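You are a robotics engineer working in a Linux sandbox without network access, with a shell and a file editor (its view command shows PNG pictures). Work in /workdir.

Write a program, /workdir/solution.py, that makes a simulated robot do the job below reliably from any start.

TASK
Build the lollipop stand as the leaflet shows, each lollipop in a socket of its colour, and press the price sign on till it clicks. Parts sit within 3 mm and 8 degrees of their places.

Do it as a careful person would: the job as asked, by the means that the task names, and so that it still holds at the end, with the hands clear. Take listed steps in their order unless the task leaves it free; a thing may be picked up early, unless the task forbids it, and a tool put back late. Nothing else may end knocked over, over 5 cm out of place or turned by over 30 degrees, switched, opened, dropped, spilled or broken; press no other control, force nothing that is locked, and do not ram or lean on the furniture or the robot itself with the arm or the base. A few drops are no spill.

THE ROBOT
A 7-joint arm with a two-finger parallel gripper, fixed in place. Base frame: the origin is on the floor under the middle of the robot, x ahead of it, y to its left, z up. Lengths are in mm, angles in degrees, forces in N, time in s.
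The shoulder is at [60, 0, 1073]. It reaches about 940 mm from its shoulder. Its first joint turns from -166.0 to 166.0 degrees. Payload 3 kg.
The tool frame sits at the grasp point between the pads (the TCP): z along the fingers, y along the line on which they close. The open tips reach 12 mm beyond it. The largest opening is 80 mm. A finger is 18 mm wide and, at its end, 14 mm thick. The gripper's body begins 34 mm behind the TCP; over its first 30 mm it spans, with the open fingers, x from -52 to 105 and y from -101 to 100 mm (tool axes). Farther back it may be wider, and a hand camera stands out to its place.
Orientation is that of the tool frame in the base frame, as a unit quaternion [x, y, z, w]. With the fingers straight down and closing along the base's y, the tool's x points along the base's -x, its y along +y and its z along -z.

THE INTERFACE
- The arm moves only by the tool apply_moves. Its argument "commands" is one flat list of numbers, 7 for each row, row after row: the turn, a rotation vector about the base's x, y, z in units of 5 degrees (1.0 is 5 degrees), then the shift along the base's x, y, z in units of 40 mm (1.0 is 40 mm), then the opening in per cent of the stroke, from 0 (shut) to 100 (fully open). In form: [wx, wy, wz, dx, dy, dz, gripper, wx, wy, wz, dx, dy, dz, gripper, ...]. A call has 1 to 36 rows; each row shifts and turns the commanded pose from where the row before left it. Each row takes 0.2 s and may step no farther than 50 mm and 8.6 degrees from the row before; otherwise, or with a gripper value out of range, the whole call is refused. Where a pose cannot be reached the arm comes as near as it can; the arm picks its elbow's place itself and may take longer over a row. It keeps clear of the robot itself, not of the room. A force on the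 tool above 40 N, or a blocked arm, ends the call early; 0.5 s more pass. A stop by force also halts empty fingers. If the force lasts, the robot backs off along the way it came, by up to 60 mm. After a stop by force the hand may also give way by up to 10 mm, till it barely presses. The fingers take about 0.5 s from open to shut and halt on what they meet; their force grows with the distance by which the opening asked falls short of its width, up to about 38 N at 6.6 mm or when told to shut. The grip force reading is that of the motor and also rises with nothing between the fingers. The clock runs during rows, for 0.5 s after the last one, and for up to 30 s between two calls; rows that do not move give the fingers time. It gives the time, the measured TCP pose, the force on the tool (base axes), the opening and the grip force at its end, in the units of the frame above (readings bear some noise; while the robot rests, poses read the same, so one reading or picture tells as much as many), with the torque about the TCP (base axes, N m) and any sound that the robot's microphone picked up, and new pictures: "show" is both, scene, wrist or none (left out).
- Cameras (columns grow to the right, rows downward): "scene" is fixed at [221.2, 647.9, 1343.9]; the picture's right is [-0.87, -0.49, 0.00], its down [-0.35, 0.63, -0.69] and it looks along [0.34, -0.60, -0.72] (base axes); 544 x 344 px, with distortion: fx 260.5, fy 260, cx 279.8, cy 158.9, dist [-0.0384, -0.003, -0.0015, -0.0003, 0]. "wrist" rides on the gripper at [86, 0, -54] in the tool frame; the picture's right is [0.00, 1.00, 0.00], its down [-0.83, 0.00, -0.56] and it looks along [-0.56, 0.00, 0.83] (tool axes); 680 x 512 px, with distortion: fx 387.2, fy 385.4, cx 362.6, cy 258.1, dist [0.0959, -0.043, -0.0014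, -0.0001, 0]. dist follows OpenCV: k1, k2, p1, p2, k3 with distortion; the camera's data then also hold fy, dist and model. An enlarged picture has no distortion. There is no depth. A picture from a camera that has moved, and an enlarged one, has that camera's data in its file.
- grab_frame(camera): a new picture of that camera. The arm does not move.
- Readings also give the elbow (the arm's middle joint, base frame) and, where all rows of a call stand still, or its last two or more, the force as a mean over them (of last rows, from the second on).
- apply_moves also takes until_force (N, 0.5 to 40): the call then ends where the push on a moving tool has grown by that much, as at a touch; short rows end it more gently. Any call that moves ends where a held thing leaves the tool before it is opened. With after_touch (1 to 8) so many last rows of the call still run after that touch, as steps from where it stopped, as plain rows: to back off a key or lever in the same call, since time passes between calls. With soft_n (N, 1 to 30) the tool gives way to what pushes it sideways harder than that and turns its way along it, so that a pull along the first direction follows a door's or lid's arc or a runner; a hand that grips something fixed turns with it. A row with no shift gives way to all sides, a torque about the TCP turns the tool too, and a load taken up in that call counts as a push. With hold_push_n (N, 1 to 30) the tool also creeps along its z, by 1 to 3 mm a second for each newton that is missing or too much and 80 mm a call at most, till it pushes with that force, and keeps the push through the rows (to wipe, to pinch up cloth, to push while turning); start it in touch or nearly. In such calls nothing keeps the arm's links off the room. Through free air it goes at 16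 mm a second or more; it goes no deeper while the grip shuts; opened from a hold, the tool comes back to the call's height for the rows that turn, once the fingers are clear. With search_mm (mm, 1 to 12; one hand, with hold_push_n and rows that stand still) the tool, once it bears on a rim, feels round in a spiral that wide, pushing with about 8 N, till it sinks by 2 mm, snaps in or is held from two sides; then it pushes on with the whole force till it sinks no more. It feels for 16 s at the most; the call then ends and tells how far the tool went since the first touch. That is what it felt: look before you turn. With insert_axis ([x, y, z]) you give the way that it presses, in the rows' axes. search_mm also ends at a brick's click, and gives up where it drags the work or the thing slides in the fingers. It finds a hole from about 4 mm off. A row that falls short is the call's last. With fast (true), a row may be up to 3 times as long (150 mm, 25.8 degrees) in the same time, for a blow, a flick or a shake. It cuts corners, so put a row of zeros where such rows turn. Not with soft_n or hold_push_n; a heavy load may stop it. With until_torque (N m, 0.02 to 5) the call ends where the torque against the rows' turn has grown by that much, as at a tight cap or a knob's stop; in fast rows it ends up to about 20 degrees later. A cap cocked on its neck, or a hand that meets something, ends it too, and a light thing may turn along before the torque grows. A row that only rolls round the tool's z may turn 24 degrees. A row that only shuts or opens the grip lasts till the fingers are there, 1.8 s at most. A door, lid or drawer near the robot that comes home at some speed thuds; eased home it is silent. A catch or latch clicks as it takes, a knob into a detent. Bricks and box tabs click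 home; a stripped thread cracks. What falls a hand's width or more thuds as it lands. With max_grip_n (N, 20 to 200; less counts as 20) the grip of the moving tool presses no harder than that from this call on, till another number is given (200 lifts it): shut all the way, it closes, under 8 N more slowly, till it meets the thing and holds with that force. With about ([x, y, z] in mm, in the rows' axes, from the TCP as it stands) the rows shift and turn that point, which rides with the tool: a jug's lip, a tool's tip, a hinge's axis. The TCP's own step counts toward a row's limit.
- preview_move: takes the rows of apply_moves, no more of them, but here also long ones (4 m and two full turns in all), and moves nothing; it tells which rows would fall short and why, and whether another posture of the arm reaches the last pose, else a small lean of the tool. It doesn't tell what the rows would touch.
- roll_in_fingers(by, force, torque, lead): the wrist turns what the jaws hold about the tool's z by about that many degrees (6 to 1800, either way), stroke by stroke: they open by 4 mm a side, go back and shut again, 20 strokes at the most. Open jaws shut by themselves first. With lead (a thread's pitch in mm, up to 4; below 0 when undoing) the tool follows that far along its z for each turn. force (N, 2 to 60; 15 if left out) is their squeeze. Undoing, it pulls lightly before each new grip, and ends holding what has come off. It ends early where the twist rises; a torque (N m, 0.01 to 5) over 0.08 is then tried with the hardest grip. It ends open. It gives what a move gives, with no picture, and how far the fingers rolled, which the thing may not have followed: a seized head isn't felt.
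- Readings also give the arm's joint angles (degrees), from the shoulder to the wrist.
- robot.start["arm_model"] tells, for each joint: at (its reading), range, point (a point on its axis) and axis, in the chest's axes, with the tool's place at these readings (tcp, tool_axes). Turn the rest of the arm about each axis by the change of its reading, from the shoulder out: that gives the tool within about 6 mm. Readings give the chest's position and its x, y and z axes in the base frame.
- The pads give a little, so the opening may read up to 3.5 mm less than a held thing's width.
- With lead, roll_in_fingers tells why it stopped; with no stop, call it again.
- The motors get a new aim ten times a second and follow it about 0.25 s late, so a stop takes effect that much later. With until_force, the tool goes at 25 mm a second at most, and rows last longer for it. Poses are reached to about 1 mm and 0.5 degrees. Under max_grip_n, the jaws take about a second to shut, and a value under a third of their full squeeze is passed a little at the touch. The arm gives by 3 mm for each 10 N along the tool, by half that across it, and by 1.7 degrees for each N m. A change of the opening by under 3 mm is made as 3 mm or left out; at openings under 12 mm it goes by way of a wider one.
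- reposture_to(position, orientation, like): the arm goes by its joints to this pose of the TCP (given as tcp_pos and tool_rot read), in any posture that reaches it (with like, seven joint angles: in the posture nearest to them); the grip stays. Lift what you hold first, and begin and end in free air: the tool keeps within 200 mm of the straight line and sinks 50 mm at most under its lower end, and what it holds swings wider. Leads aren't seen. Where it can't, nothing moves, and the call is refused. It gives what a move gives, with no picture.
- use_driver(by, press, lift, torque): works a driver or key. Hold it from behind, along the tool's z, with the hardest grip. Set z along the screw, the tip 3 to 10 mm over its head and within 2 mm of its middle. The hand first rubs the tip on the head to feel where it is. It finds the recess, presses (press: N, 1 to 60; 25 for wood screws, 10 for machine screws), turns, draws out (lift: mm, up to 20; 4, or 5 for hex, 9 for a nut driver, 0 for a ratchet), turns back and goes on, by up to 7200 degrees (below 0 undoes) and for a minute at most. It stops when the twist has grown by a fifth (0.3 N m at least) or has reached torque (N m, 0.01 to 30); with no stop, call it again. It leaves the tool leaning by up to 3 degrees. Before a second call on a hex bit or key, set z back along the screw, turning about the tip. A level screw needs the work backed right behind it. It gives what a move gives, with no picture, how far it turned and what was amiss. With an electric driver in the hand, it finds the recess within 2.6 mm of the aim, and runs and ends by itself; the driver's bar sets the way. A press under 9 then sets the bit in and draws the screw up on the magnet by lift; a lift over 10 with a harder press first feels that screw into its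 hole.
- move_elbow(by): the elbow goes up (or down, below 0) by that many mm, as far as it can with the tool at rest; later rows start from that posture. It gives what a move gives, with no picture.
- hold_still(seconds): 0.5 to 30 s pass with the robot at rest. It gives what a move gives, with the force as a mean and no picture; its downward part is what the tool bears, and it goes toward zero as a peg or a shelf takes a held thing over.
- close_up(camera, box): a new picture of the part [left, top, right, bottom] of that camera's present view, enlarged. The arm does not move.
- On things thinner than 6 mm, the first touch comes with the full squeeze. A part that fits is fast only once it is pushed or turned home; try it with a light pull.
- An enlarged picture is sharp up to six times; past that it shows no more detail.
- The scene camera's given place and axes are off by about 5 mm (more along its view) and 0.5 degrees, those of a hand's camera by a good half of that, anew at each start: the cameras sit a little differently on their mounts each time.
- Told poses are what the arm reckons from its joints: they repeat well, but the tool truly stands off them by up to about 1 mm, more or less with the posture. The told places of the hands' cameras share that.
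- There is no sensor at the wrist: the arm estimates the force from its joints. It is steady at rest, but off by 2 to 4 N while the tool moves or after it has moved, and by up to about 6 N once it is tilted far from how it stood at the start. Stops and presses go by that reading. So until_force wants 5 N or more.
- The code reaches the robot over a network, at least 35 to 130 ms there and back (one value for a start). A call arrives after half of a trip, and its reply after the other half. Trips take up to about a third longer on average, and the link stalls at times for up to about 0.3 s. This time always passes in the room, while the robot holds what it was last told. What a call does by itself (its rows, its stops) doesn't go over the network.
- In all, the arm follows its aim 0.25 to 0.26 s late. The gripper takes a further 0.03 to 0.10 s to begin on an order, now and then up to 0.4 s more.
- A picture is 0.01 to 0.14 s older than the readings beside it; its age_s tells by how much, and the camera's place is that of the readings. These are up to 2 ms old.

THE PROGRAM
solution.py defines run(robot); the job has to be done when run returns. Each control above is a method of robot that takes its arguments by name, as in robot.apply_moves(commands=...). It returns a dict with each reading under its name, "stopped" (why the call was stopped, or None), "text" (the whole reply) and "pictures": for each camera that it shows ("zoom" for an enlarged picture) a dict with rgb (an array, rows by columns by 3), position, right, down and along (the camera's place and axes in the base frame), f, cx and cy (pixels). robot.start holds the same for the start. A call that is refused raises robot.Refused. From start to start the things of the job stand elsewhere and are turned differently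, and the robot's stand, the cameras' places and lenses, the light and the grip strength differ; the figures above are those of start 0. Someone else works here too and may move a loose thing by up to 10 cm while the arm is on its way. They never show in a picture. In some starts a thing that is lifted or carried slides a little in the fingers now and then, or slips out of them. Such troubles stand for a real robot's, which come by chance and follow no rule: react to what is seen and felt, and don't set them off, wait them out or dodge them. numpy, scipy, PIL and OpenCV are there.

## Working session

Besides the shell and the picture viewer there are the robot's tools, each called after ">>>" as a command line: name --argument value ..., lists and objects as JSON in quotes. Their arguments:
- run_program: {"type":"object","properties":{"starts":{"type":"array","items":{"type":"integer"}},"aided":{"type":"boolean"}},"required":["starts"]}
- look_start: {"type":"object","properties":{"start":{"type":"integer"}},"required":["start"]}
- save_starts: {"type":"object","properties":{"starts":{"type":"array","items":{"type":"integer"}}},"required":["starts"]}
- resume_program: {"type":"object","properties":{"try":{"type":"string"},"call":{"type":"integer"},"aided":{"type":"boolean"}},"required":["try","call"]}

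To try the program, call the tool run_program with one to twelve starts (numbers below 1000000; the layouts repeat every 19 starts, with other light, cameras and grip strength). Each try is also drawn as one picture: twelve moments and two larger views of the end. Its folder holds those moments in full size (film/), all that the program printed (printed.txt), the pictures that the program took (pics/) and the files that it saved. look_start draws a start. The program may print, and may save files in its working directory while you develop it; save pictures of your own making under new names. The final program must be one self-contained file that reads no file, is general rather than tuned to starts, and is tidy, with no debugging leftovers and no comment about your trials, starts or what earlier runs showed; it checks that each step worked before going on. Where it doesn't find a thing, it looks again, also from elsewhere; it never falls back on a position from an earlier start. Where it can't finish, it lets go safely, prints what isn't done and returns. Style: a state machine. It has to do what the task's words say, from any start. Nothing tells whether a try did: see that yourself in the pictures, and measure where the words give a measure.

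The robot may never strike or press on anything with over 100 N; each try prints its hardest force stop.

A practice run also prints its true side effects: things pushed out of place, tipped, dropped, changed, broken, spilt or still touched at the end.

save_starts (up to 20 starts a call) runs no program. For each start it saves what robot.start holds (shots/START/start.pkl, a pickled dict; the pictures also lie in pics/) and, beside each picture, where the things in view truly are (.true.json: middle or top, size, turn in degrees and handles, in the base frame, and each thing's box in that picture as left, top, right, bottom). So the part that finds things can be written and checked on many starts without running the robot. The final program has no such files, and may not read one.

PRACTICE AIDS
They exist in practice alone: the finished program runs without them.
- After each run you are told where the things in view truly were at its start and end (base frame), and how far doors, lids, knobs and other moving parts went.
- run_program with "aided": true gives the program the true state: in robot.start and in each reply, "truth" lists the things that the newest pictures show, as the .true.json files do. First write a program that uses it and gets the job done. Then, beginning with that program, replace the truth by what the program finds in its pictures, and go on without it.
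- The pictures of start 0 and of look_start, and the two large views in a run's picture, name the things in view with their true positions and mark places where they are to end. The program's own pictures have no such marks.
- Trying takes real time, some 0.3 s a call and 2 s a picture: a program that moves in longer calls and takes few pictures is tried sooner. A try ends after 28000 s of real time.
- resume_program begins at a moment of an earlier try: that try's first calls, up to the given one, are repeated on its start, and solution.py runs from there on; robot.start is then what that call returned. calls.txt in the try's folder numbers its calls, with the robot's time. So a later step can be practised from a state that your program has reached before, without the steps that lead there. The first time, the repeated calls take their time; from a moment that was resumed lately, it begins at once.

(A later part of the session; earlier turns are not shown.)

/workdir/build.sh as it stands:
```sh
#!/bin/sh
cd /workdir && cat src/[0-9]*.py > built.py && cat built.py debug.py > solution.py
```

```bash
cd /workdir && cat src/55_arm.py; head -c 20000 src/60_job.py
```

```text
# ---------------------------------------------------------------------------- the arm

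class Setback(Exception):
    """A step didn't work. The job goes on from a new look and a new plan."""


class Impasse(Exception):
    """The job can't be finished."""


class Arm:
    """The robot's controls, in poses and mm, and what its hand holds."""

    def __init__(self, robot):
        self.robot = robot
        self.kinematics = Kinematics(robot.start)
        self.mount = NOMINAL_MOUNT  # The camera's pose in the tool frame.
        self.opening = 80.0
        self.held, self.grip = None, None  # A thing, and its pose in the tool frame.
        self.clicks = 0
        self.note(robot.start, None)

    def note(self, reply, aim):
        self.pose = frame(Rotation.from_quat(reply["tool_rot"]).as_matrix(), reply["tcp_pos"])
        self.joints = np.array(reply["joint angles"])
        self.width = reply["gripper_width"]
        self.stopped = reply["stopped"]
        self.clicks += "snap" in (reply.get("heard") or "")
        give = 0.6 * norm(reply["ft_force"])
        arrived = aim is not None and not self.stopped and distance(aim, self.pose) < 4 + give
        self.aim = aim if arrived else self.pose
        if self.held:
            self.held.pose = self.pose @ self.grip
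        if self.has_lost_hold():
            raise Setback(f"the {self.held.kind.name} slipped out of the fingers")
        return arrived

    def has_lost_hold(self):
        return self.held is not None and self.width < self.held.kind.width - 7

    def follow(self, poses, **options):
        """Goes through poses, one row each; tells whether the tool reached the last."""
        rows = [(*rotation_between(a, b) / 5, *(b - a)[:3, 3] / 40, self.opening / 0.8)
                for a, b in zip([self.aim] + poses, poses)]
        return self.note(self.robot.apply_moves(commands=np.ravel(rows).tolist(), **options), poses[-1])

    def move(self, goal, step=40, **options):
        """Goes straight to a pose; in short steps if the arm balks near the robot's body."""
        for length in (step, 3):
            rows = max(distance(self.aim, goal) / length, norm(rotation_between(self.aim, goal)) / 5)
            if self.follow(between(self.aim, goal, min(int(rows), 35) + 2)[1:], **options):
                return
            if "body" not in (self.stopped or ""):
                break
        raise Setback(f"the hand fell short of its aim ({self.stopped})")

    def lower(self, goal, heights, force):
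        """Comes down through heights above a pose till it meets something; gives its height then."""
        self.follow([shift(z=height) @ goal for height in heights], until_force=force)
        return (self.pose - goal)[2, 3]

    def jump(self, goal):
        """Goes to a pose by the joints; in two legs if the arm finds no way in one."""
        joints = self.kinematics.inverse(goal[None])[0]
        try:
            self.reposture(goal, joints[0])
        except self.robot.Refused:
            halfway = self.kinematics.forward((self.joints + joints) / 2)[0][0]
            halfway[2, 3] = max(self.pose[2, 3], goal[2, 3]) + 20
            self.reposture(halfway, (self.joints + joints[0]) / 2)
            self.reposture(goal, joints[0])

    def reposture(self, goal, joints):
        orientation = Rotation.from_matrix(goal[:3, :3]).as_quat()
        reply = self.robot.reposture_to(position=goal[:3, 3].tolist(),
                                        orientation=orientation.tolist(), like=joints.tolist())
        if not self.note(reply, goal):
            raise Setback(f"the arm fell short of its aim ({self.stopped})")

    def open(self, opening):
        self.held, self.opening = None, opening
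        self.follow([self.aim] * 2)

    def take(self, thing):
        self.open(0)
        if abs(self.width - thing.kind.width) > 4:
            raise Setback(f"the fingers missed the {thing.kind.name}")
        self.held, self.grip = thing, inv(self.pose) @ thing.pose

    def look(self, box=None):
        """A view from the wrist, enlarged if a box of pixels is given."""
        if box is None:
            picture = self.robot.grab_frame(camera="wrist")["pictures"]["wrist"]
        else:
            picture = self.robot.close_up(camera="wrist", box=[int(b) for b in box])["pictures"]["zoom"]
        self.pose = camera_pose(picture) @ inv(NOMINAL_MOUNT)
        if self.held:
            self.held.pose = self.pose @ self.grip
        return View(picture, self.pose @ self.mount, [(fingers(round(self.width)), self.pose)])


# ---------------------------------------------------------------------------- the job

State = Enum("State", "CALIBRATE SURVEY STUDY SEARCH CHOOSE PICK CARRY PLACE CHECK PRESS "
                      "INSPECT RECOVER GIVE_UP DONE")
FINGER_BOXES = [(130, 340, 345, 512), (380, 340, 595, 512)]
SHOULDER_HEIGHT = 1073.0
FOOT_LIFT = 12.0  # The arm sags by about a third of this under the foot.
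MOST_SETBACKS = 30
# Offsets of the tries to put a part in: towards the camera, and across. Seen from above, the
# pole tends to be nearer than it looks, and a hub forgives that error less than the opposite.
NUDGES = [(0, 0), (1.3, 0), (-1.3, 0), (0, 1.5), (0, -1.5), (2.3, 0)]
POLE_BIAS = 0.8


def lookout(direction, reach, height, tilt, facing=None):
    """A pose for looking round, high above the table."""
    place = SHOULDER + reach * level(direction) + (SHOULDER_HEIGHT + height) * UP
    return shift(*place) @ hand(direction if facing is None else facing, tilt)


class Job:
    """The state machine: each state is the method of its name and returns the next state."""

    def __init__(self, robot):
        self.arm = Arm(robot)
        self.scene = Scene()
        self.planner = Planner(self.arm.kinematics, self.scene)
        self.refusal = robot.Refused
        self.move = None
        self.origin = None  # Where the held thing was taken from,
        self.taken_at = None  # and where the tool was then.
        self.setbacks = 0
        self.snags = 0  # Setbacks since the held thing was taken.
        self.misses = 0  # Tries to put a part in since one last went in.
        self.pressed = False

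    def run(self):
        state = State.CALIBRATE
        while state is not State.DONE:
            try:
                state = getattr(self, state.name.lower())()
            except (Setback, self.refusal) as setback:
                print(f"Setback in {state.name}: {setback}")
                self.setbacks += 1
                state = State.DONE if state is State.GIVE_UP else State.RECOVER
            except Impasse as impasse:
                print(f"Can't go on: {impasse}")
                state = State.GIVE_UP
        self.report()

    # ------------------------------------------------------------------------ states

    def calibrate(self):
        """Finds how the camera sits on the hand from how it sees the fingers."""
        arm = self.arm
        forward = 15 * (self.setbacks % 4)
        arm.move(shift(forward, 0, max(SHOULDER_HEIGHT + 80 - arm.pose[2, 3], 0)) @ arm.pose)
        fits = []
        for direction in (40, 10, 70, 25, 55):
            arm.jump(lookout(direction, 500, 90, -25))
            views = [arm.look(box) for box in FINGER_BOXES]
            for view in views:
                view.pose, view.blockers = NOMINAL_MOUNT, []
            for offset in [(0, 0, 0), *itertools.product((-2, 2), (-3, 3), (-4, 4))]:
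                guess = NOMINAL_MOUNT @ shift(*offset) @ inv(NOMINAL_MOUNT)
                fits.append(align(fingers(arm.width), guess, views, (2.5, 2.5, 4, 0.25, 0.25, 0.25),
                                  pivot=NOMINAL_MOUNT))
            if best_of(fits).score > 0.68:
                break
        if best_of(fits).score > 0.45:
            arm.mount = inv(best_of(fits).pose) @ NOMINAL_MOUNT
        return State.SURVEY

    def survey(self):
        """Looks over the whole table, and at the leaflet that stands behind the foot."""
        scene, views = self.scene, []
        for directions in ((105, 75, 45, 15, -15), (-40, -70, -100), (0, 30, 60, 90)):
            views += [self.look_from(lookout(direction, 430, 137, -7)) for direction in directions]
            scene.measure_table(views)
            if scene.table and scene.find(FOOT, views):
                break
        else:
            raise Impasse("the foot is nowhere to be seen")
        for kind in scene.missing():
            scene.find(kind, views)
        pairs = list(zip(views, views[1:]))
        for swing in (0, 20, -20):
            facing = bearing(scene.one(FOOT).middle) + swing
            pairs.append([self.look_from(lookout(facing + side, 450, 137, 18, facing)) for side in (-13, 13)])
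            if scene.find_clutter(pairs):
                break
        scene.mark_ground()
        return State.STUDY

    def study(self):
        """Looks at the stand from two sides, for its exact place and the turn of its pole."""
        scene, arm = self.scene, self.arm
        anchor, views = scene.anchor(), []
        for aside in (-40, 40, 0, -75, 75):
            view = self.look_from(self.viewpoint(anchor.middle, aside))
            if not scene.refit(anchor, [view], flat(5, 4)) and not scene.find_again(anchor, [view]):
                continue
            views.append(view)
            if anchor.kind is FOOT:
                views.append(arm.look(view.box_round(apply(anchor.pose, (0, 0, POLE_TOP - 8)), 4)))
            if len(views) > 2 * (anchor.kind is FOOT) and scene.settle_stand(views):
                return State.CARRY if arm.held else State.CHOOSE
        raise Setback("the stand can't be made out")

    def search(self):
        """Looks for what is missing: first where it was last, then all over the table."""
        scene = self.scene
        corners = thinned(scene.grid(40), -norm(scene.grid(40) - scene.last_loss, axis=1), 190)
        for point, aside in [(scene.last_loss, 0), (scene.last_loss, -70), (scene.last_loss, 70),
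                             *itertools.product(corners, (-45, 45))]:
            pose = self.planner.viewpoint(point, aside)
            if pose is not None:
                view = self.look_from(pose)
                scene.refresh(view)
                for kind in scene.missing():
                    scene.find(kind, [view])
            if not scene.missing():
                return State.CHOOSE
        raise Impasse("not found: " + ", ".join(kind.name for kind in scene.missing()))

    def choose(self):
        scene = self.scene
        if scene.stand_in_doubt:
            return State.STUDY
        if scene.missing():
            return State.SEARCH
        if not scene.open_slots():
            return State.INSPECT if self.pressed else State.PRESS
        self.move = self.planner.next_move()
        if not self.move:
            raise Impasse(f"no room or reach for the {scene.open_slots()[0].kind.name}")
        return State.PICK

    def pick(self):
        scene, arm = self.scene, self.arm
        thing, grasp = self.move.thing, self.move.grasp
        if not scene.refresh(self.look_down(thing.middle, perch(thing.pose @ grasp, scene.table))):
            return State.CHOOSE
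        goal = thing.pose @ grasp
        self.planner.tried.append(goal)
        self.travel(perch(goal, scene.table))
        arm.opening = thing.kind.opening
        arm.move(shift(z=max(50, scene.table + 115 - goal[2, 3])) @ goal)
        view = arm.look()
        if not scene.refresh(view) or not scene.refit(thing, [view], flat(1.5, 2), thing.kind.shape):
            raise Setback(f"the {thing.kind.name} or a neighbour isn't where it was")
        goal = thing.pose @ grasp
        arm.move(shift(z=(arm.aim - goal)[2, 3]) @ goal)
        arm.move(goal, step=5, until_force=7)
        arm.take(thing)
        self.origin, self.taken_at, self.snags = thing.pose, goal, 0
        arm.move(shift(z=FOOT_LIFT if thing.kind is FOOT else 30) @ arm.aim, step=10)
        if thing.kind is not FOOT:
            arm.move(perch(arm.aim, scene.table))
        self.planner.tried.pop()
        return State.CARRY

    def carry(self):
        """Takes the held thing to above its place, and makes sure that all is as it was there."""
        scene, arm, move = self.scene, self.arm, self.move
        if move.thing.kind is FOOT:
            arm.move(shift(z=FOOT_LIFT) @ move.place @ inv(arm.grip), step=8, until_force=12)
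            return State.PLACE
        move = self.move = self.planner.placing(move, arm.grip)
        if move.cost == np.inf:
            raise Setback(f"the place for the {move.thing.kind.name} is out of reach")
        view, grip = self.look_from(perch(move.place @ move.grasp, scene.table)), arm.grip
        self.refit_grip(view)
        scene.refresh(view, arm.held)
        if scene.stand_in_doubt:
            return State.STUDY
        return State.PLACE if close(grip, arm.grip, 6, 7) else State.CARRY

    def place(self):
        arm, move = self.arm, self.move
        self.planner.tried.append(move.place @ inv(arm.grip))
        if move.slot:
            self.insert(move.slot)
        else:
            self.put_down(move.place)
        self.planner.tried.pop()
        if move.slot and move.slot.host is not BLOCK:
            move.thing.slot = move.slot
        else:
            move.thing.moves += 1
        self.let_go()
        return State.CHECK

    def check(self):
        """Looks whether the thing is where it was put."""
        thing = self.move.thing
        view = self.look_down(thing.middle, self.arm.aim)
        self.scene.refresh(view)
        if thing.slot and not self.scene.seated(thing, [view]):
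            self.confirm(thing)
        return State.CHOOSE

    def press(self):
        """Presses on the sign's top edge with shut fingers, ever harder, till it clicks."""
        scene, arm, sign = self.scene, self.arm, self.scene.one(SIGN)
        pushes = [sign.pose @ shift(z=SIGN_HEIGHT) @ push @ shift(z=-12) for push in top_grasps(0, (0, 10), 90)]
        costs = self.planner.costs([shift(z=15) @ push for push in pushes], Room(scene), 0)
        push = pushes[np.argmin(costs + [0.5, 0, 0.5, 0, 3, 2, 3, 2])]
        self.travel(perch(push, scene.table))
        arm.open(0)
        arm.move(shift(z=15) @ push, step=10, until_force=7)
        for force in (10, 15, 20, 26, 33):
            start = (arm.aim - push)[2, 3]
            arm.lower(push, np.linspace(start, -22, 34)[1:], force)
            if arm.clicks:
                break
        arm.move(perch(push, scene.table))
        if not arm.clicks:
            raise Setback("the sign didn't click")
        self.pressed = True
        return State.INSPECT

    def inspect(self):
        """Looks at the finished stand from several sides till every part was seen in its place."""
        scene = self.scene
        self.arm.open(80)
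        unseen = [thing for thing in scene.things if thing.slot and thing.kind is not SPACER]
        for aside in (-45, 45, 0, -90, 90):
            view = self.look_from(self.viewpoint(scene.one(SPACER).middle, aside))
            scene.refresh(view)
            unseen = [thing for thing in unseen if not scene.seated(thing, [view])]
            if not unseen:
                return State.DONE
        for thing in unseen:
            self.confirm(thing)
        return State.DONE

    def recover(self):
        """Takes the hand up for a new try. A thing that keeps balking is put back first."""
        scene, arm = self.scene, self.arm
        if self.setbacks > MOST_SETBACKS:
            raise Impasse("too many setbacks")
        if scene.ground is None:
            return State.CALIBRATE
        if arm.has_lost_hold():
            self.write_off(arm.held)
            arm.held = None
        self.snags += 1
        if not arm.held:
            arm.open(max(arm.opening, min(arm.width + 12, 80)))
        elif arm.held.kind is FOOT or self.snags > 4:
            self.set_down()
        elif self.snags > 1 and arm.held.kind.flavour and self.snags < 4:
            self.move = Move(0, arm.held, slot=scene.free_hole(arm.held))
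        elif self.snags > 1:
            self.move = Move(0, arm.held, place=self.origin)
        arm.move(perch(arm.aim, scene.table))
        return State.CARRY if arm.held else State.CHOOSE

    def give_up(self):
        if self.arm.held and not self.arm.has_lost_hold():
            self.set_down()
        return State.DONE

    # ------------------------------------------------------------------------ skills

    def travel(self, goal):
        """Goes to a pose high above the table, unless the hand is about there."""
        arm = self.arm
        if close(arm.aim, goal, 6, 4):
            return
        known = self.scene.ground is not None
        for stop in self.planner.route(arm.joints, goal, 80, arm.held, arm.grip) if known else [goal]:
            arm.jump(stop)

    def viewpoint(self, point, aside=0):
        pose = self.planner.viewpoint(point, aside)
        if pose is None:
            raise Setback("there is no pose to look from")
        return pose

    def look_from(self, pose):
        self.travel(pose)
        return self.arm.look()

    def look_down(self, point, pose):
        """A view of a point: from the given pose if it shows from there."""
        x, y, z = apply(inv(pose @ self.arm.mount), point)
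        return self.look_from(pose if abs(x) < 0.6 * z and -0.5 * z < y < 0.3 * z else self.viewpoint(point))

    def refit_grip(self, view):
        """Measures how the held thing sits in the fingers, in which it may have slid or swung."""
        def fit_from(swing, spread):
            guess = arm.pose @ turn("y", swing) @ arm.grip
            return align(thing.kind.shape, guess, [view], spread, pivot=arm.pose)

        arm, thing = self.arm, self.arm.held
        fit = fit_from(0, (1, 0.4, 1, 1.5, 2, 1))
        swings = (0,) if fit.score > SURE else range(-30, 31, 6)
        rival = best_of(fit_from(swing, (4, 1, 4, 5, 6, 4)) for swing in swings)
        fit = fit if fit.score > 0.9 * rival.score else rival
        if fit.score < THERE:
            raise Setback(f"the {thing.kind.name} can't be made out in the fingers")
        thing.pose, arm.grip = fit.pose, inv(arm.pose) @ fit.pose

    def refit_tip(self, view):
        """Measures how a held lollipop leans, from its stick's end in front of the socket."""
        arm, thing = self.arm, self.arm.held
        close = arm.look(view.box_round(apply(thing.pose, -STICK * UP), 5))
        hinge = thing.pose[:3, :3].T @ arm.pose[:3, 1]
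        guesses = [thing.pose @ twist(np.r_[0, 0, 0, angle * hinge]) for angle in range(-8, 9, 2)]
        fit = best_of(align(TIP, guess, [close], (0.01, 0.01, 0.01, 1.2, 1.2, 0.01)) for guess in guesses)
        if fit.score > 0.5:
            thing.pose, arm.grip = fit.pose, inv(arm.pose) @ fit.pose

    def line_up(self, slot, spin):
        """Holds the part over its slot and measures both; gives the tool's pose at the seat."""
        scene, arm = self.scene, self.arm
        host = scene.one(slot.host)
        goal = scene.seat(slot) @ spin @ inv(arm.grip)
        for _ in range(3):
            sight = (goal @ arm.mount)[:3, 3] - apply(goal @ arm.grip, -STICK * UP)
            hover = shift(*4.5 * unit(sight * (1, 1, 0)) + 6 * UP) if slot.kind.flavour else shift(z=50)
            arm.move(shift(z=slot.depth) @ hover @ goal)
            view = arm.look()
            self.refit_grip(view)
            if slot.kind.flavour:
                self.refit_tip(view)
            if not (scene.refit(host, [view], (0.7, 0.7, 0.3, 0.03, 0.03, 0.7), host.kind.shape)
                    or any(scene.seated(t, [view], FOUND) for t in scene.things if t.slot)):
                scene.stand_in_doubt = True
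                raise Setback(f"the {host.kind.name} isn't where it was")
            goal, before = scene.seat(slot) @ spin @ inv(arm.grip), goal
            if close(goal, before, 3, 3):
                break
        return goal

    def insert(self, slot):
        """Puts the held part into its slot; where it meets the rim, it is lined up anew."""
        scene, arm = self.scene, self.arm
        spin = frame(scene.seat(slot)[:3, :3].T @ self.move.place[:3, :3], 0)
        for _ in range(3):
            goal = self.line_up(slot, spin)
            back, across = NUDGES[self.misses % len(NUDGES)]
            axes = turn("z", heading((goal @ arm.mount - scene.seat(slot))[:, 3]))
            goal = shift(*apply(axes, (back + POLE_BIAS * (slot.host is FOOT), across, 0))) @ goal
            self.misses += 1
            end = self.planner.lowest(goal, slot.slide, arm.held) if slot.slide else -3
            entry = max(slot.depth - 9, end)
            arm.move(shift(z=slot.depth + 5) @ goal)
            if arm.lower(goal, np.linspace(slot.depth + 3, entry, 7), 7) > entry + 3:
                continue
            if slot.kind in (LARGE_WHEEL, SMALL_WHEEL):
                goal = self.level_wheel(slot)
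            if self.sink(slot, goal, end):
                arm.held.pose, self.misses = scene.seat(slot) @ spin, 0
                return
        raise Setback(f"the {slot.kind.name} doesn't go in")

    def level_wheel(self, slot):
        """Gives the tool's pose at the seat for a wheel that is just on the pole. It takes a
        look to tell that it is: on the pole's top, it swings up in the fingers almost unfelt."""
        arm = self.arm
        self.refit_grip(arm.look())
        if lean(arm.held.pose) > 2:
            raise Setback(f"the {slot.kind.name} has tipped on the pole's top")
        drop = (arm.held.pose - self.scene.seat(slot))[2, 3]
        return shift(z=-drop) @ upright(arm.held.pose) @ inv(arm.grip)

    def sink(self, slot, goal, end):
        """Lowers the part the rest of the way, yielding sideways where it binds; tells whether
        it can be let go. One that is far down the pole is never pulled back up."""
        arm = self.arm
        heights = np.r_[np.arange(slot.depth - 12, end + 7, -10), end + 4, end + 2, end]
        height = (arm.aim - goal)[2, 3]
        for force in (7, 7, 9, 9):
            if height < max(end + 4, 3):
                return True
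            height = arm.lower(goal, heights[heights < height], force)
            goal = shift(z=-height) @ arm.pose
        return height < max(end + 4, 3, slot.depth - 25)

    def put_down(self, place):
        """Lowers the held thing till it rests at a place."""
        arm = self.arm
        goal = place @ inv(arm.grip)
        arm.move(shift(z=min(30, (arm.aim - goal)[2, 3])) @ goal)
        height = arm.lower(goal, np.arange((arm.aim - goal)[2, 3] - 1, -5, -1.5), 6)
        if height > 6:
            raise Setback(f"something is in the way of the {arm.held.kind.name}")
        arm.held.pose = self.origin
        self.scene.move(arm.held, place)

    def set_down(self):
        """Lowers the held thing till it touches, where it came from, and lets go."""
        arm, thing = self.arm, self.arm.held
        if thing.kind is not FOOT:
            arm.move(perch(arm.aim, self.scene.table))
            self.travel(perch(self.taken_at, self.scene.table))
        arm.lower(arm.aim, np.linspace(0, self.scene.table - thing.cloud[:, 2].min() - 5, 36), 6)
        self.let_go()
        self.write_off(thing)

    def write_off(self, thing):
        """Notes that a thing has left the hand without being put in a known place."""
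        if thing.kind is FOOT:
            pose, thing.pose = thing.pose, self.origin
            self.scene.move(thing, shift(z=self.scene.table - pose[2, 3]) @ upright(pose))
            self.scene.stand_in_doubt = True
        else:
            self.scene.lose(thing)

    def confirm(self, thing):
        """Looks from several sides till a part is seen in its slot."""
        for aside in (-50, 50, 0):
            view = self.look_from(self.viewpoint(thing.middle, aside))
            self.scene.refresh(view)
            if self.scene.seated(thing, [view]):
                return
        self.scene.lose(thing)
        raise Setback(f"the {thing.kind.name} isn't in its place")

    def let_go(self):
        arm, thing = self.arm, self.arm.held
        arm.open(thing.kind.opening)
        if thing.kind is SIGN and thing.slot:
            arm.move(arm.aim @ shift(z=-45), step=12)
        arm.move(shift(z=25) @ arm.aim, step=12)
        arm.move(perch(arm.aim, self.scene.table))

    def report(self):
        filled = [thing.slot for thing in self.scene.things]
        slots = [slot for step in LEAFLET for slot in step if s
```

```bash
cd /workdir && sed -n 318,330p src/45_scene.py; sed -n 1,85p src/50_plan.py; tail -n 16 src/60_job.py; cat debug.py; cat rp.py; cat lg.py; cat ed.py; cat fault.py; ./build.sh
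```

```text
    def grid(self, inset):
        """Points on the known part of the table, that far inside it."""
        points = np.mgrid[-900:1000:12, -900:900:12, 0:1].reshape(3, -1).T + self.table * UP
        return points[self.inset(points) > inset]

    def gaps(self, points, *apart):
        """The points' distances from the nearest thing, as seen from above."""
        return cKDTree(self.obstacles(*apart)[:, :2]).query(points[..., :2])[0]


# ---------------------------------------------------------------------------- planning

TRAVEL = 330.0  # Height of the TCP above the table on its way from place to place.
SIGHT = 25.0  # Gaps wider than this all count alike.
EASY = 11.0  # A move that costs more is cramped or stretched.
# Balls that enclose the forearm: along it from the wrist, along the wrist's axis, and radius.
FOREARM = np.array([(0, 0, 58), (0, 35, 58), (0, 70, 58), (-60, 0, 38), (-60, 80, 42), (-110, 0, 35),
                    (-110, 70, 42), (-160, 0, 48), (-160, 50, 48), (-210, 0, 64), (-270, 0, 66)])


@lru_cache(maxsize=64)
def gripper(opening):
    """The whole hand with its camera and the arm's last link, in the tool frame."""
    finger = [box((-9, 9), (0, 14.3), (-7, 12)),
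              np.vstack([box((-9, 9), (7, 14.3), (-7,)), box((-10.5, 10.5), (18, 34), (-36,))])]
    profiles = [((97, -50), (109, -69), (88, -84), (75, -63)),  # The camera and its bracket.
                ((29, -88), (29, -102), (78, -68), (86, -82))]
    pieces = [(corners + [0, opening / 2, 0]) * [1, side, 1] for corners in finger for side in (1, -1)]
    pieces += [np.array([(x, y, z) for x, z in profile for y in (-17, 17)]) for profile in profiles]
    pieces += [box((-21, 21), (-103, 103), (-60, -33.6)), box((-29, 29), (-103, 103), (-110, -60)),
               box((-52, -21), (-17, 17), (-83, -47)), box((-42, 42), (-90, 0), (-150, -113)),
               lathe([(46, -110), (46, -260)], 12)]
    return Shape([(corners, BULK) for corners in pieces])


class Kinematics:
    """The arm's model. All methods take and give batches."""

    def __init__(self, start):
        model, chest = start["arm_model"], np.array(start["chest position"])
        self.rest = np.array(model["at"])
        self.limits = np.array(model["range"]).T
        self.points = np.array(model["point"]) + chest
        self.axes = unit(np.array(model["axis"]))
        self.tool = frame(np.array(model["tool_axes"]).T, model["tcp"] + chest)

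    def forward(self, joints):
        """The tool's poses, and the points and axes of the joints."""
        links = np.tile(np.eye(4), (len(joints), 1, 1))
        points, axes = [], []
        for point, axis, angles in zip(self.points, self.axes, (joints - self.rest).T):
            points.append(links[:, :3] @ np.append(point, 1))
            axes.append(links[:, :3, :3] @ axis)
            turns = Rotation.from_rotvec(np.outer(angles, axis), degrees=True).as_matrix()
            links[:, :3, :3] = links[:, :3, :3] @ turns
            links[:, :3, 3] = points[-1] - links[:, :3, :3] @ point
        return links @ self.tool, np.stack(points, 1), np.stack(axes, 1)

    def bodies(self, joints):
        """The tool's poses, each with the middles of the FOREARM's balls."""
        tools, points, axes = self.forward(joints)
        return list(zip(tools, points[:, 4:5] + FOREARM[:, :2] @ axes[:, 4:6]))

    def inverse(self, poses):
        """Joint angles with the elbow up, and the strain of each posture: infinite if the
        pose is out of reach."""
        joints = np.tile([0.0, 20, 0, 110, 0, 55, 0], (len(poses), 1))
        joints[:, 0] = bearing(poses[:, :3, 3])
        joints[:, 6] = wrap(joints[:, 0] - heading(poses[:, :3, 1]) + 135) - 45
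        for _ in range(40):
            tools, points, axes = self.forward(joints)
            turns = Rotation.from_matrix(poses[:, :3, :3] @ tools[:, :3, :3].transpose(0, 2, 1))
            errors = np.hstack([(poses - tools)[:, :3, 3] / 200, turns.as_rotvec()])
            slopes = np.concatenate([np.cross(axes, tools[:, None, :3, 3] - points) / 200, axes], 2)
            slopes[:, 2] = 0
            damped = slopes.transpose(0, 2, 1) @ slopes + 0.003 * np.eye(6)
            steps = (slopes @ np.linalg.solve(damped, errors[..., None]))[..., 0]
            joints += np.degrees(steps) / np.maximum(1, np.abs(steps).max(1, keepdims=True) / 0.3)
            joints = np.clip(joints, self.limits[0] + 8, self.limits[1] - 8)
        elbow, twist_of_forearm, wrist, roll = joints.T[3:]
        strain = (np.maximum(70 - elbow, 0) / 10 + np.maximum(20 - wrist, 0) / 15
                  + np.abs(twist_of_forearm) / 100 + np.abs(roll + 30) / 200)
        return joints, np.where((norm(errors, axis=1) < 0.004) & (elbow > 38), strain, np.inf)


class Room:
    """What the arm keeps clear of: the table, the obstacles, and the space under them, so
    that the hand can rise straight up from any pose that is clear."""

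    def __init__(self, scene, *apart):
        self.table = scene.table
        points = scene.obstacles(*apart)
        points = points[np.argsort(-points[:, 2])]
        arm.open(thing.kind.opening)
        if thing.kind is SIGN and thing.slot:
            arm.move(arm.aim @ shift(z=-45), step=12)
        arm.move(shift(z=25) @ arm.aim, step=12)
        arm.move(perch(arm.aim, self.scene.table))

    def report(self):
        filled = [thing.slot for thing in self.scene.things]
        slots = [slot for step in LEAFLET for slot in step if slot not in filled]
        undone = [f"mount a {slot.kind.name}" for slot in slots]
        undone += [] if self.pressed else ["press the sign on"]
        print("Not done: " + ", ".join(undone) if undone else "The stand is built; its sign clicked.")


def run(robot):
    Job(robot).run()


# ======================= dev only
import pickle, time, sys, traceback
LOG = open('log.txt', 'w')
def say(*a):
    print(*a, file=LOG, flush=True)
def six(T): return np.r_[T[:3, 3], Rotation.from_matrix(T[:3, :3]).as_rotvec(degrees=True)]
def f1(v): return ' '.join('%.1f' % x for x in np.ravel(v))
class Rec:
    def __init__(s, robot):
        s.r = robot; s.start = robot.start; s.Refused = robot.Refused; s.n = 0; s.f = open('calls.pk', 'wb'); s.dump('start', {}, robot.start)
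    def dump(s, name, kw, o):
        o = dict(o); o['pictures'] = {k: dict(p, rgb=cv2.imencode('.png', np.uint8(p['rgb']))[1]) for k, p in (o.get('pictures') or {}).items()}
        pickle.dump((name, kw, o), s.f); s.f.flush()
    def __getattr__(s, name):
        def call(**kw):
            s.n += 1
            try: o = getattr(s.r, name)(**kw)
            except s.Refused as e:
                say(s.n, name, 'REFUSED', e); s.dump(name, kw, {'refused': str(e)}); raise
            s.dump(name, kw, o)
            if 'tcp_pos' in o:
                say(' #%d' % s.n, name[:5], len(kw.get('commands', [])) // 7, 't=%.1f' % o['t'], f1(o['tcp_pos']), 'F', f1(o['ft_force']), 'w', o['gripper_width'], 'q', ' '.join('%.0f' % x for x in o['joint angles']), o['stopped'] or '', o.get('heard') or '')
            else: say(' #%d' % s.n, name)
            return o
        return call
def trace(cls, name, fmt):
    f = getattr(cls, name)
    def g(self, *a, **k):
        pre = fmt(self, a, None, True); r = f(self, *a, **k); m = fmt(self, a, r, pre)
        if m: say(m)
        return r
    setattr(cls, name, g)
def _state(name):
    f = getattr(Job, name)
    def g(self):
        say('==', name.upper(), 'cpu %.0f' % time.process_time(), (self.move.thing.kind.name, 'cost %.1f' % self.move.cost, 'slot' if self.move.slot else 'table') if name == 'pick' else '')
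        try: return f(self)
        except Exception as e:
            say('!!', type(e).__name__, e); raise
    setattr(Job, name, g)
for _s in State:
    if _s is not State.DONE: _state(_s.name.lower())
_align = align
TIPS = []
def align(shape, guess, views, spread, blockers=(), pivot=None):
    fit = _align(shape, guess, views, spread, blockers, pivot); fr = sys._getframe(1); who = fr.f_code.co_name
    if who == 'fit': who = fr.f_back.f_code.co_name
    if who == 'fit_from': who = 'refit_grip'
    if who == '<genexpr>' and fr.f_back.f_back.f_code.co_name == 'refit_tip':
        TIPS.append(fit)
        if len(TIPS) == 9:
            th = fr.f_back.f_back.f_locals['thing']; tool = JOB.arm.pose; b = best_of(TIPS)
            say('    tip s%.2f n%d' % (b.score, b.seen), 'off', f1(tool[:3, :3].T @ (apply(b.pose, -STICK * UP) - apply(th.pose, -STICK * UP))) if b.seen else '', 'in hand', f1(apply(inv(tool) @ b.pose, -STICK * UP)) if b.seen else '', '|', ' '.join('%.0f' % (100 * f.score) for f in TIPS)); TIPS.clear()
    if who in ('refit', 'refresh', 'seated', 'refit_grip', 'settle_stand'):
        th = fr.f_locals.get('thing'); nm = th.kind.name if th else ''
        if fit.pose is None: say('   ', who, nm, 'unseen') if who != 'refresh' else 0
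        elif who != 'refresh' or fit.score < 0.55 or distance(guess, fit.pose) > 2.5 or th.slot or th.kind is FOOT:
            P = shift(*guess[:3, 3]) if pivot is None else pivot
            say('   ', who, nm, 's%.2f n%d' % (fit.score, fit.seen), 'at', f1(fit.pose[:3, 3]), 'd', f1(six(inv(P) @ fit.pose @ inv(guess) @ P)))
    return fit
def run(robot):
    t0 = time.time(); job = Job(Rec(robot) if type(robot).__name__ != 'Replay' else robot); globals()['JOB'] = job
    try: job.run()
    except Exception:
        say(traceback.format_exc()); print(traceback.format_exc()[-600:])
    print('setbacks', job.setbacks, 'real %.0f cpu %.0f' % (time.time() - t0, time.process_time()))
"""replay helpers"""
import pickle, glob, cv2, numpy as np, sys, os
def load(run):
    d = sorted(glob.glob('/workdir/runs/*%s' % run))[-1]; out = []
    with open(d + '/calls.pk', 'rb') as f:
        while True:
            try: out.append(pickle.load(f))
            except EOFError: break
            if out[-1][0] == 'amend': last = out.pop(); out[-1] = ('apply_moves',) + last[1:]
    return out
def dec(o):
    o = dict(o); o['pictures'] = {k: dict(p, rgb=cv2.imdecode(p['rgb'], 1)) for k, p in (o.get('pictures') or {}).items()}
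    return o
class End(BaseException): pass
class Replay:
    class Refused(Exception): pass
    def __init__(s, calls, upto=None):
        s.calls = calls; s.n = 0; s.start = dec(calls[0][2]); s.upto = upto or len(calls) - 1
    def __getattr__(s, name):
        def call(**kw):
            s.n += 1
            if s.n > s.upto: raise End()
            nm, k, o = s.calls[s.n]
            if nm != name: print('diverged at', s.n, nm, name); raise End()
            if 'refused' in o: raise s.Refused(o['refused'])
            return dec(o)
        return call
def pic(calls, n):
    return list(dec(calls[n][2])['pictures'].values())[0]
def sheet(ims, name, cols=3):
    h = max(i.shape[0] for i in ims); w = max(i.shape[1] for i in ims)
    ims = [cv2.copyMakeBorder(np.uint8(i), 0, h - i.shape[0], 0, w - i.shape[1], 0) for i in ims]
    while len(ims) % cols: ims.append(ims[0] * 0)
    cv2.imwrite(name, np.vstack([np.hstack(ims[i:i + cols]) for i in range(0, len(ims), cols)])[..., ::-1])
if __name__ == '__main__':
    calls = load(sys.argv[1]); ims = []
    for n in map(int, sys.argv[2:]):
        im = pic(calls, n)['rgb'].copy(); cv2.putText(im, str(n), (5, 22), 0, 0.8, (255, 0, 255), 2); ims.append(im)
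    sheet(ims, '/workdir/tmp/v.png', min(len(ims), 2 if len(ims) < 5 else 3))
def module(run):
    import importlib.util
    d = sorted(glob.glob('/workdir/runs/*%s' % run))[-1]; os.chdir('/workdir/tmp')
    spec = importlib.util.spec_from_file_location('sol', d + '/solution.py'); m = importlib.util.module_from_spec(spec); spec.loader.exec_module(m); return m
def job_at(run, n, hook=None):
    m = module(run); calls = load(run); R = Replay(calls, n)
    if hook: hook(m, R)
    import io, contextlib
    try: m.run(R)
    except End: pass
    return m, m.JOB, calls
def overlay(m, view, items, crop=None, zoom=1):
    im = np.uint8(np.clip(view.rgb * min(2.0, 200 / np.percentile(view.rgb, 97)), 0, 255)); x0 = y0 = 0
    if crop: x0, y0, x1, y1 = crop; im = im[y0:y1, x0:x1]
    im = cv2.resize(im, None, fx=zoom, fy=zoom, interpolation=cv2.INTER_CUBIC)
    for shape, pose in items:
        idx = view.visible_edges(shape, pose, [])[0]
        for p in view.project(m.apply(pose, shape.points[idx]))[0]:
            cv2.circle(im, tuple(np.int32(np.rint((p - (x0, y0) + 0.5) * zoom - 0.5))), 1, (255, 0, 255), -1)
    return im
"""summary of a run's log: notable events only"""
import sys, glob, re
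for run in sys.argv[1:]:
  for d in sorted(glob.glob('/workdir/runs/*%s' % run))[-1:]:
    print('#####', d); last = ''; state = ''; lowers = 0; n = 0; what = ''
    for l in open(d + '/log.txt'):
        l = l.rstrip()
        if l.startswith(' #'):
            last = l.split()[0]
            m = re.search(r'(thud|knock|crack|scrap|clatter|rattle|short|blocked|above 40|left the|leaves)', l)
            if m: print(state, what, l[:230])
            if state == 'PLACE' and 'stopped in row' in l: lowers += 1
        elif l.startswith('=='):
            if state == 'PLACE' and lowers > 1: print(last, 'PLACE', what, 'stops', lowers)
            state = l.split()[1]; lowers = 0
            if state == 'PICK':
                what = l[l.index('('):]
                if 'table' in what or float(re.search(r'cost ([\d.]+)', what)[1]) > 9: print(last, what)
            if state in ('SEARCH', 'GIVE_UP') or state == 'STUDY' and int(last[1:]) > 30: print(last, state)
        elif l.startswith('!!'):
            n += 1
            if n < 7: print(last, state, what, l)
        elif ' d ' in l:
            v = list(map(float, l.split(' d ')[1].split())); s = float(re.search(r' s(\d\.\d+)', l)[1])
            big = max(map(abs, v[:3])) > (5 if 'seated' in l or 'grip' in l else 4) 
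            if big and s > 0.5 or s < 0.42 and 'grip' not in l: print(last, state, l)
        elif 'Traceback' in l or 'Error' in l: print(l)
def sub(f,a,b):
    f='/workdir/src/'+[x for x in __import__('os').listdir('/workdir/src') if x.startswith(str(f))][0]
    s=open(f).read(); assert s.count(a)==1,(f,s.count(a),a); open(f,'w').write(s.replace(a,b))
def between(f,a,b,new):
    f='/workdir/src/'+[x for x in __import__('os').listdir('/workdir/src') if x.startswith(str(f))][0]
    s=open(f).read(); assert s.count(a)==1,(f,s.count(a),a); i=s.index(a); j=s.index(b,i) if b else len(s); open(f,'w').write(s[:i]+new+s[j:])


# ======================= dev only: drops things on purpose
ODDS = {'lollipop': 0.25, 'spacer': 0.6, 'wheel': 0.2, 'sign': 0.2, 'foot': 0.4}
_getattr = Rec.__getattr__
def _faulty(s, name):
    f = _getattr(s, name)
    def call(**kw):
        o = f(**kw); arm = JOB.arm; d = s.__dict__
        if 'rng' not in d: d['rng'] = np.random.default_rng(int(abs(s.start['tcp_pos'][0]) * 10) + SALT); d['lift'] = None; d['drops'] = 0
        if not arm.held: d['lift'] = None
        elif name == 'apply_moves':
            if d['lift'] is None:
                d['lift'] = int(d['rng'].integers(0, 3 if arm.held.kind.flavour else 2)) if d['rng'].random() < ODDS[arm.held.kind.name.split()[-1]] and d['drops'] < MOST_DROPS else -1
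            T = frame(Rotation.from_quat(o['tool_rot']).as_matrix(), o['tcp_pos'])
            low = apply(T @ arm.grip, arm.held.kind.shape.cloud)[:, 2].min() - JOB.scene.table
            if low < HIGHEST:
                d['lift'] -= 1
                if d['lift'] == -1:
                    d['drops'] += 1; say('!! DROP', arm.held.kind.name, 'from %.0f' % low); print('DROP', arm.held.kind.name, 'from %.0f' % low, 'at', s.n)
                    s.r.apply_moves(commands=[0, 0, 0, 0, 0, 0, (arm.width + 8) / 0.8] * 3)
                    o = dict(s.r.apply_moves(commands=[0, 0, 0, 0, 0, 0.5, (arm.width + 8) / 0.8] + [0, 0, 0, 0, 0, 0, 0] * 2), stopped='the held thing left the tool')
                    s.dump('amend', kw, o)
        return o
    return call
Rec.__getattr__ = _faulty
SALT, MOST_DROPS, HIGHEST = 0, 6, 75
```

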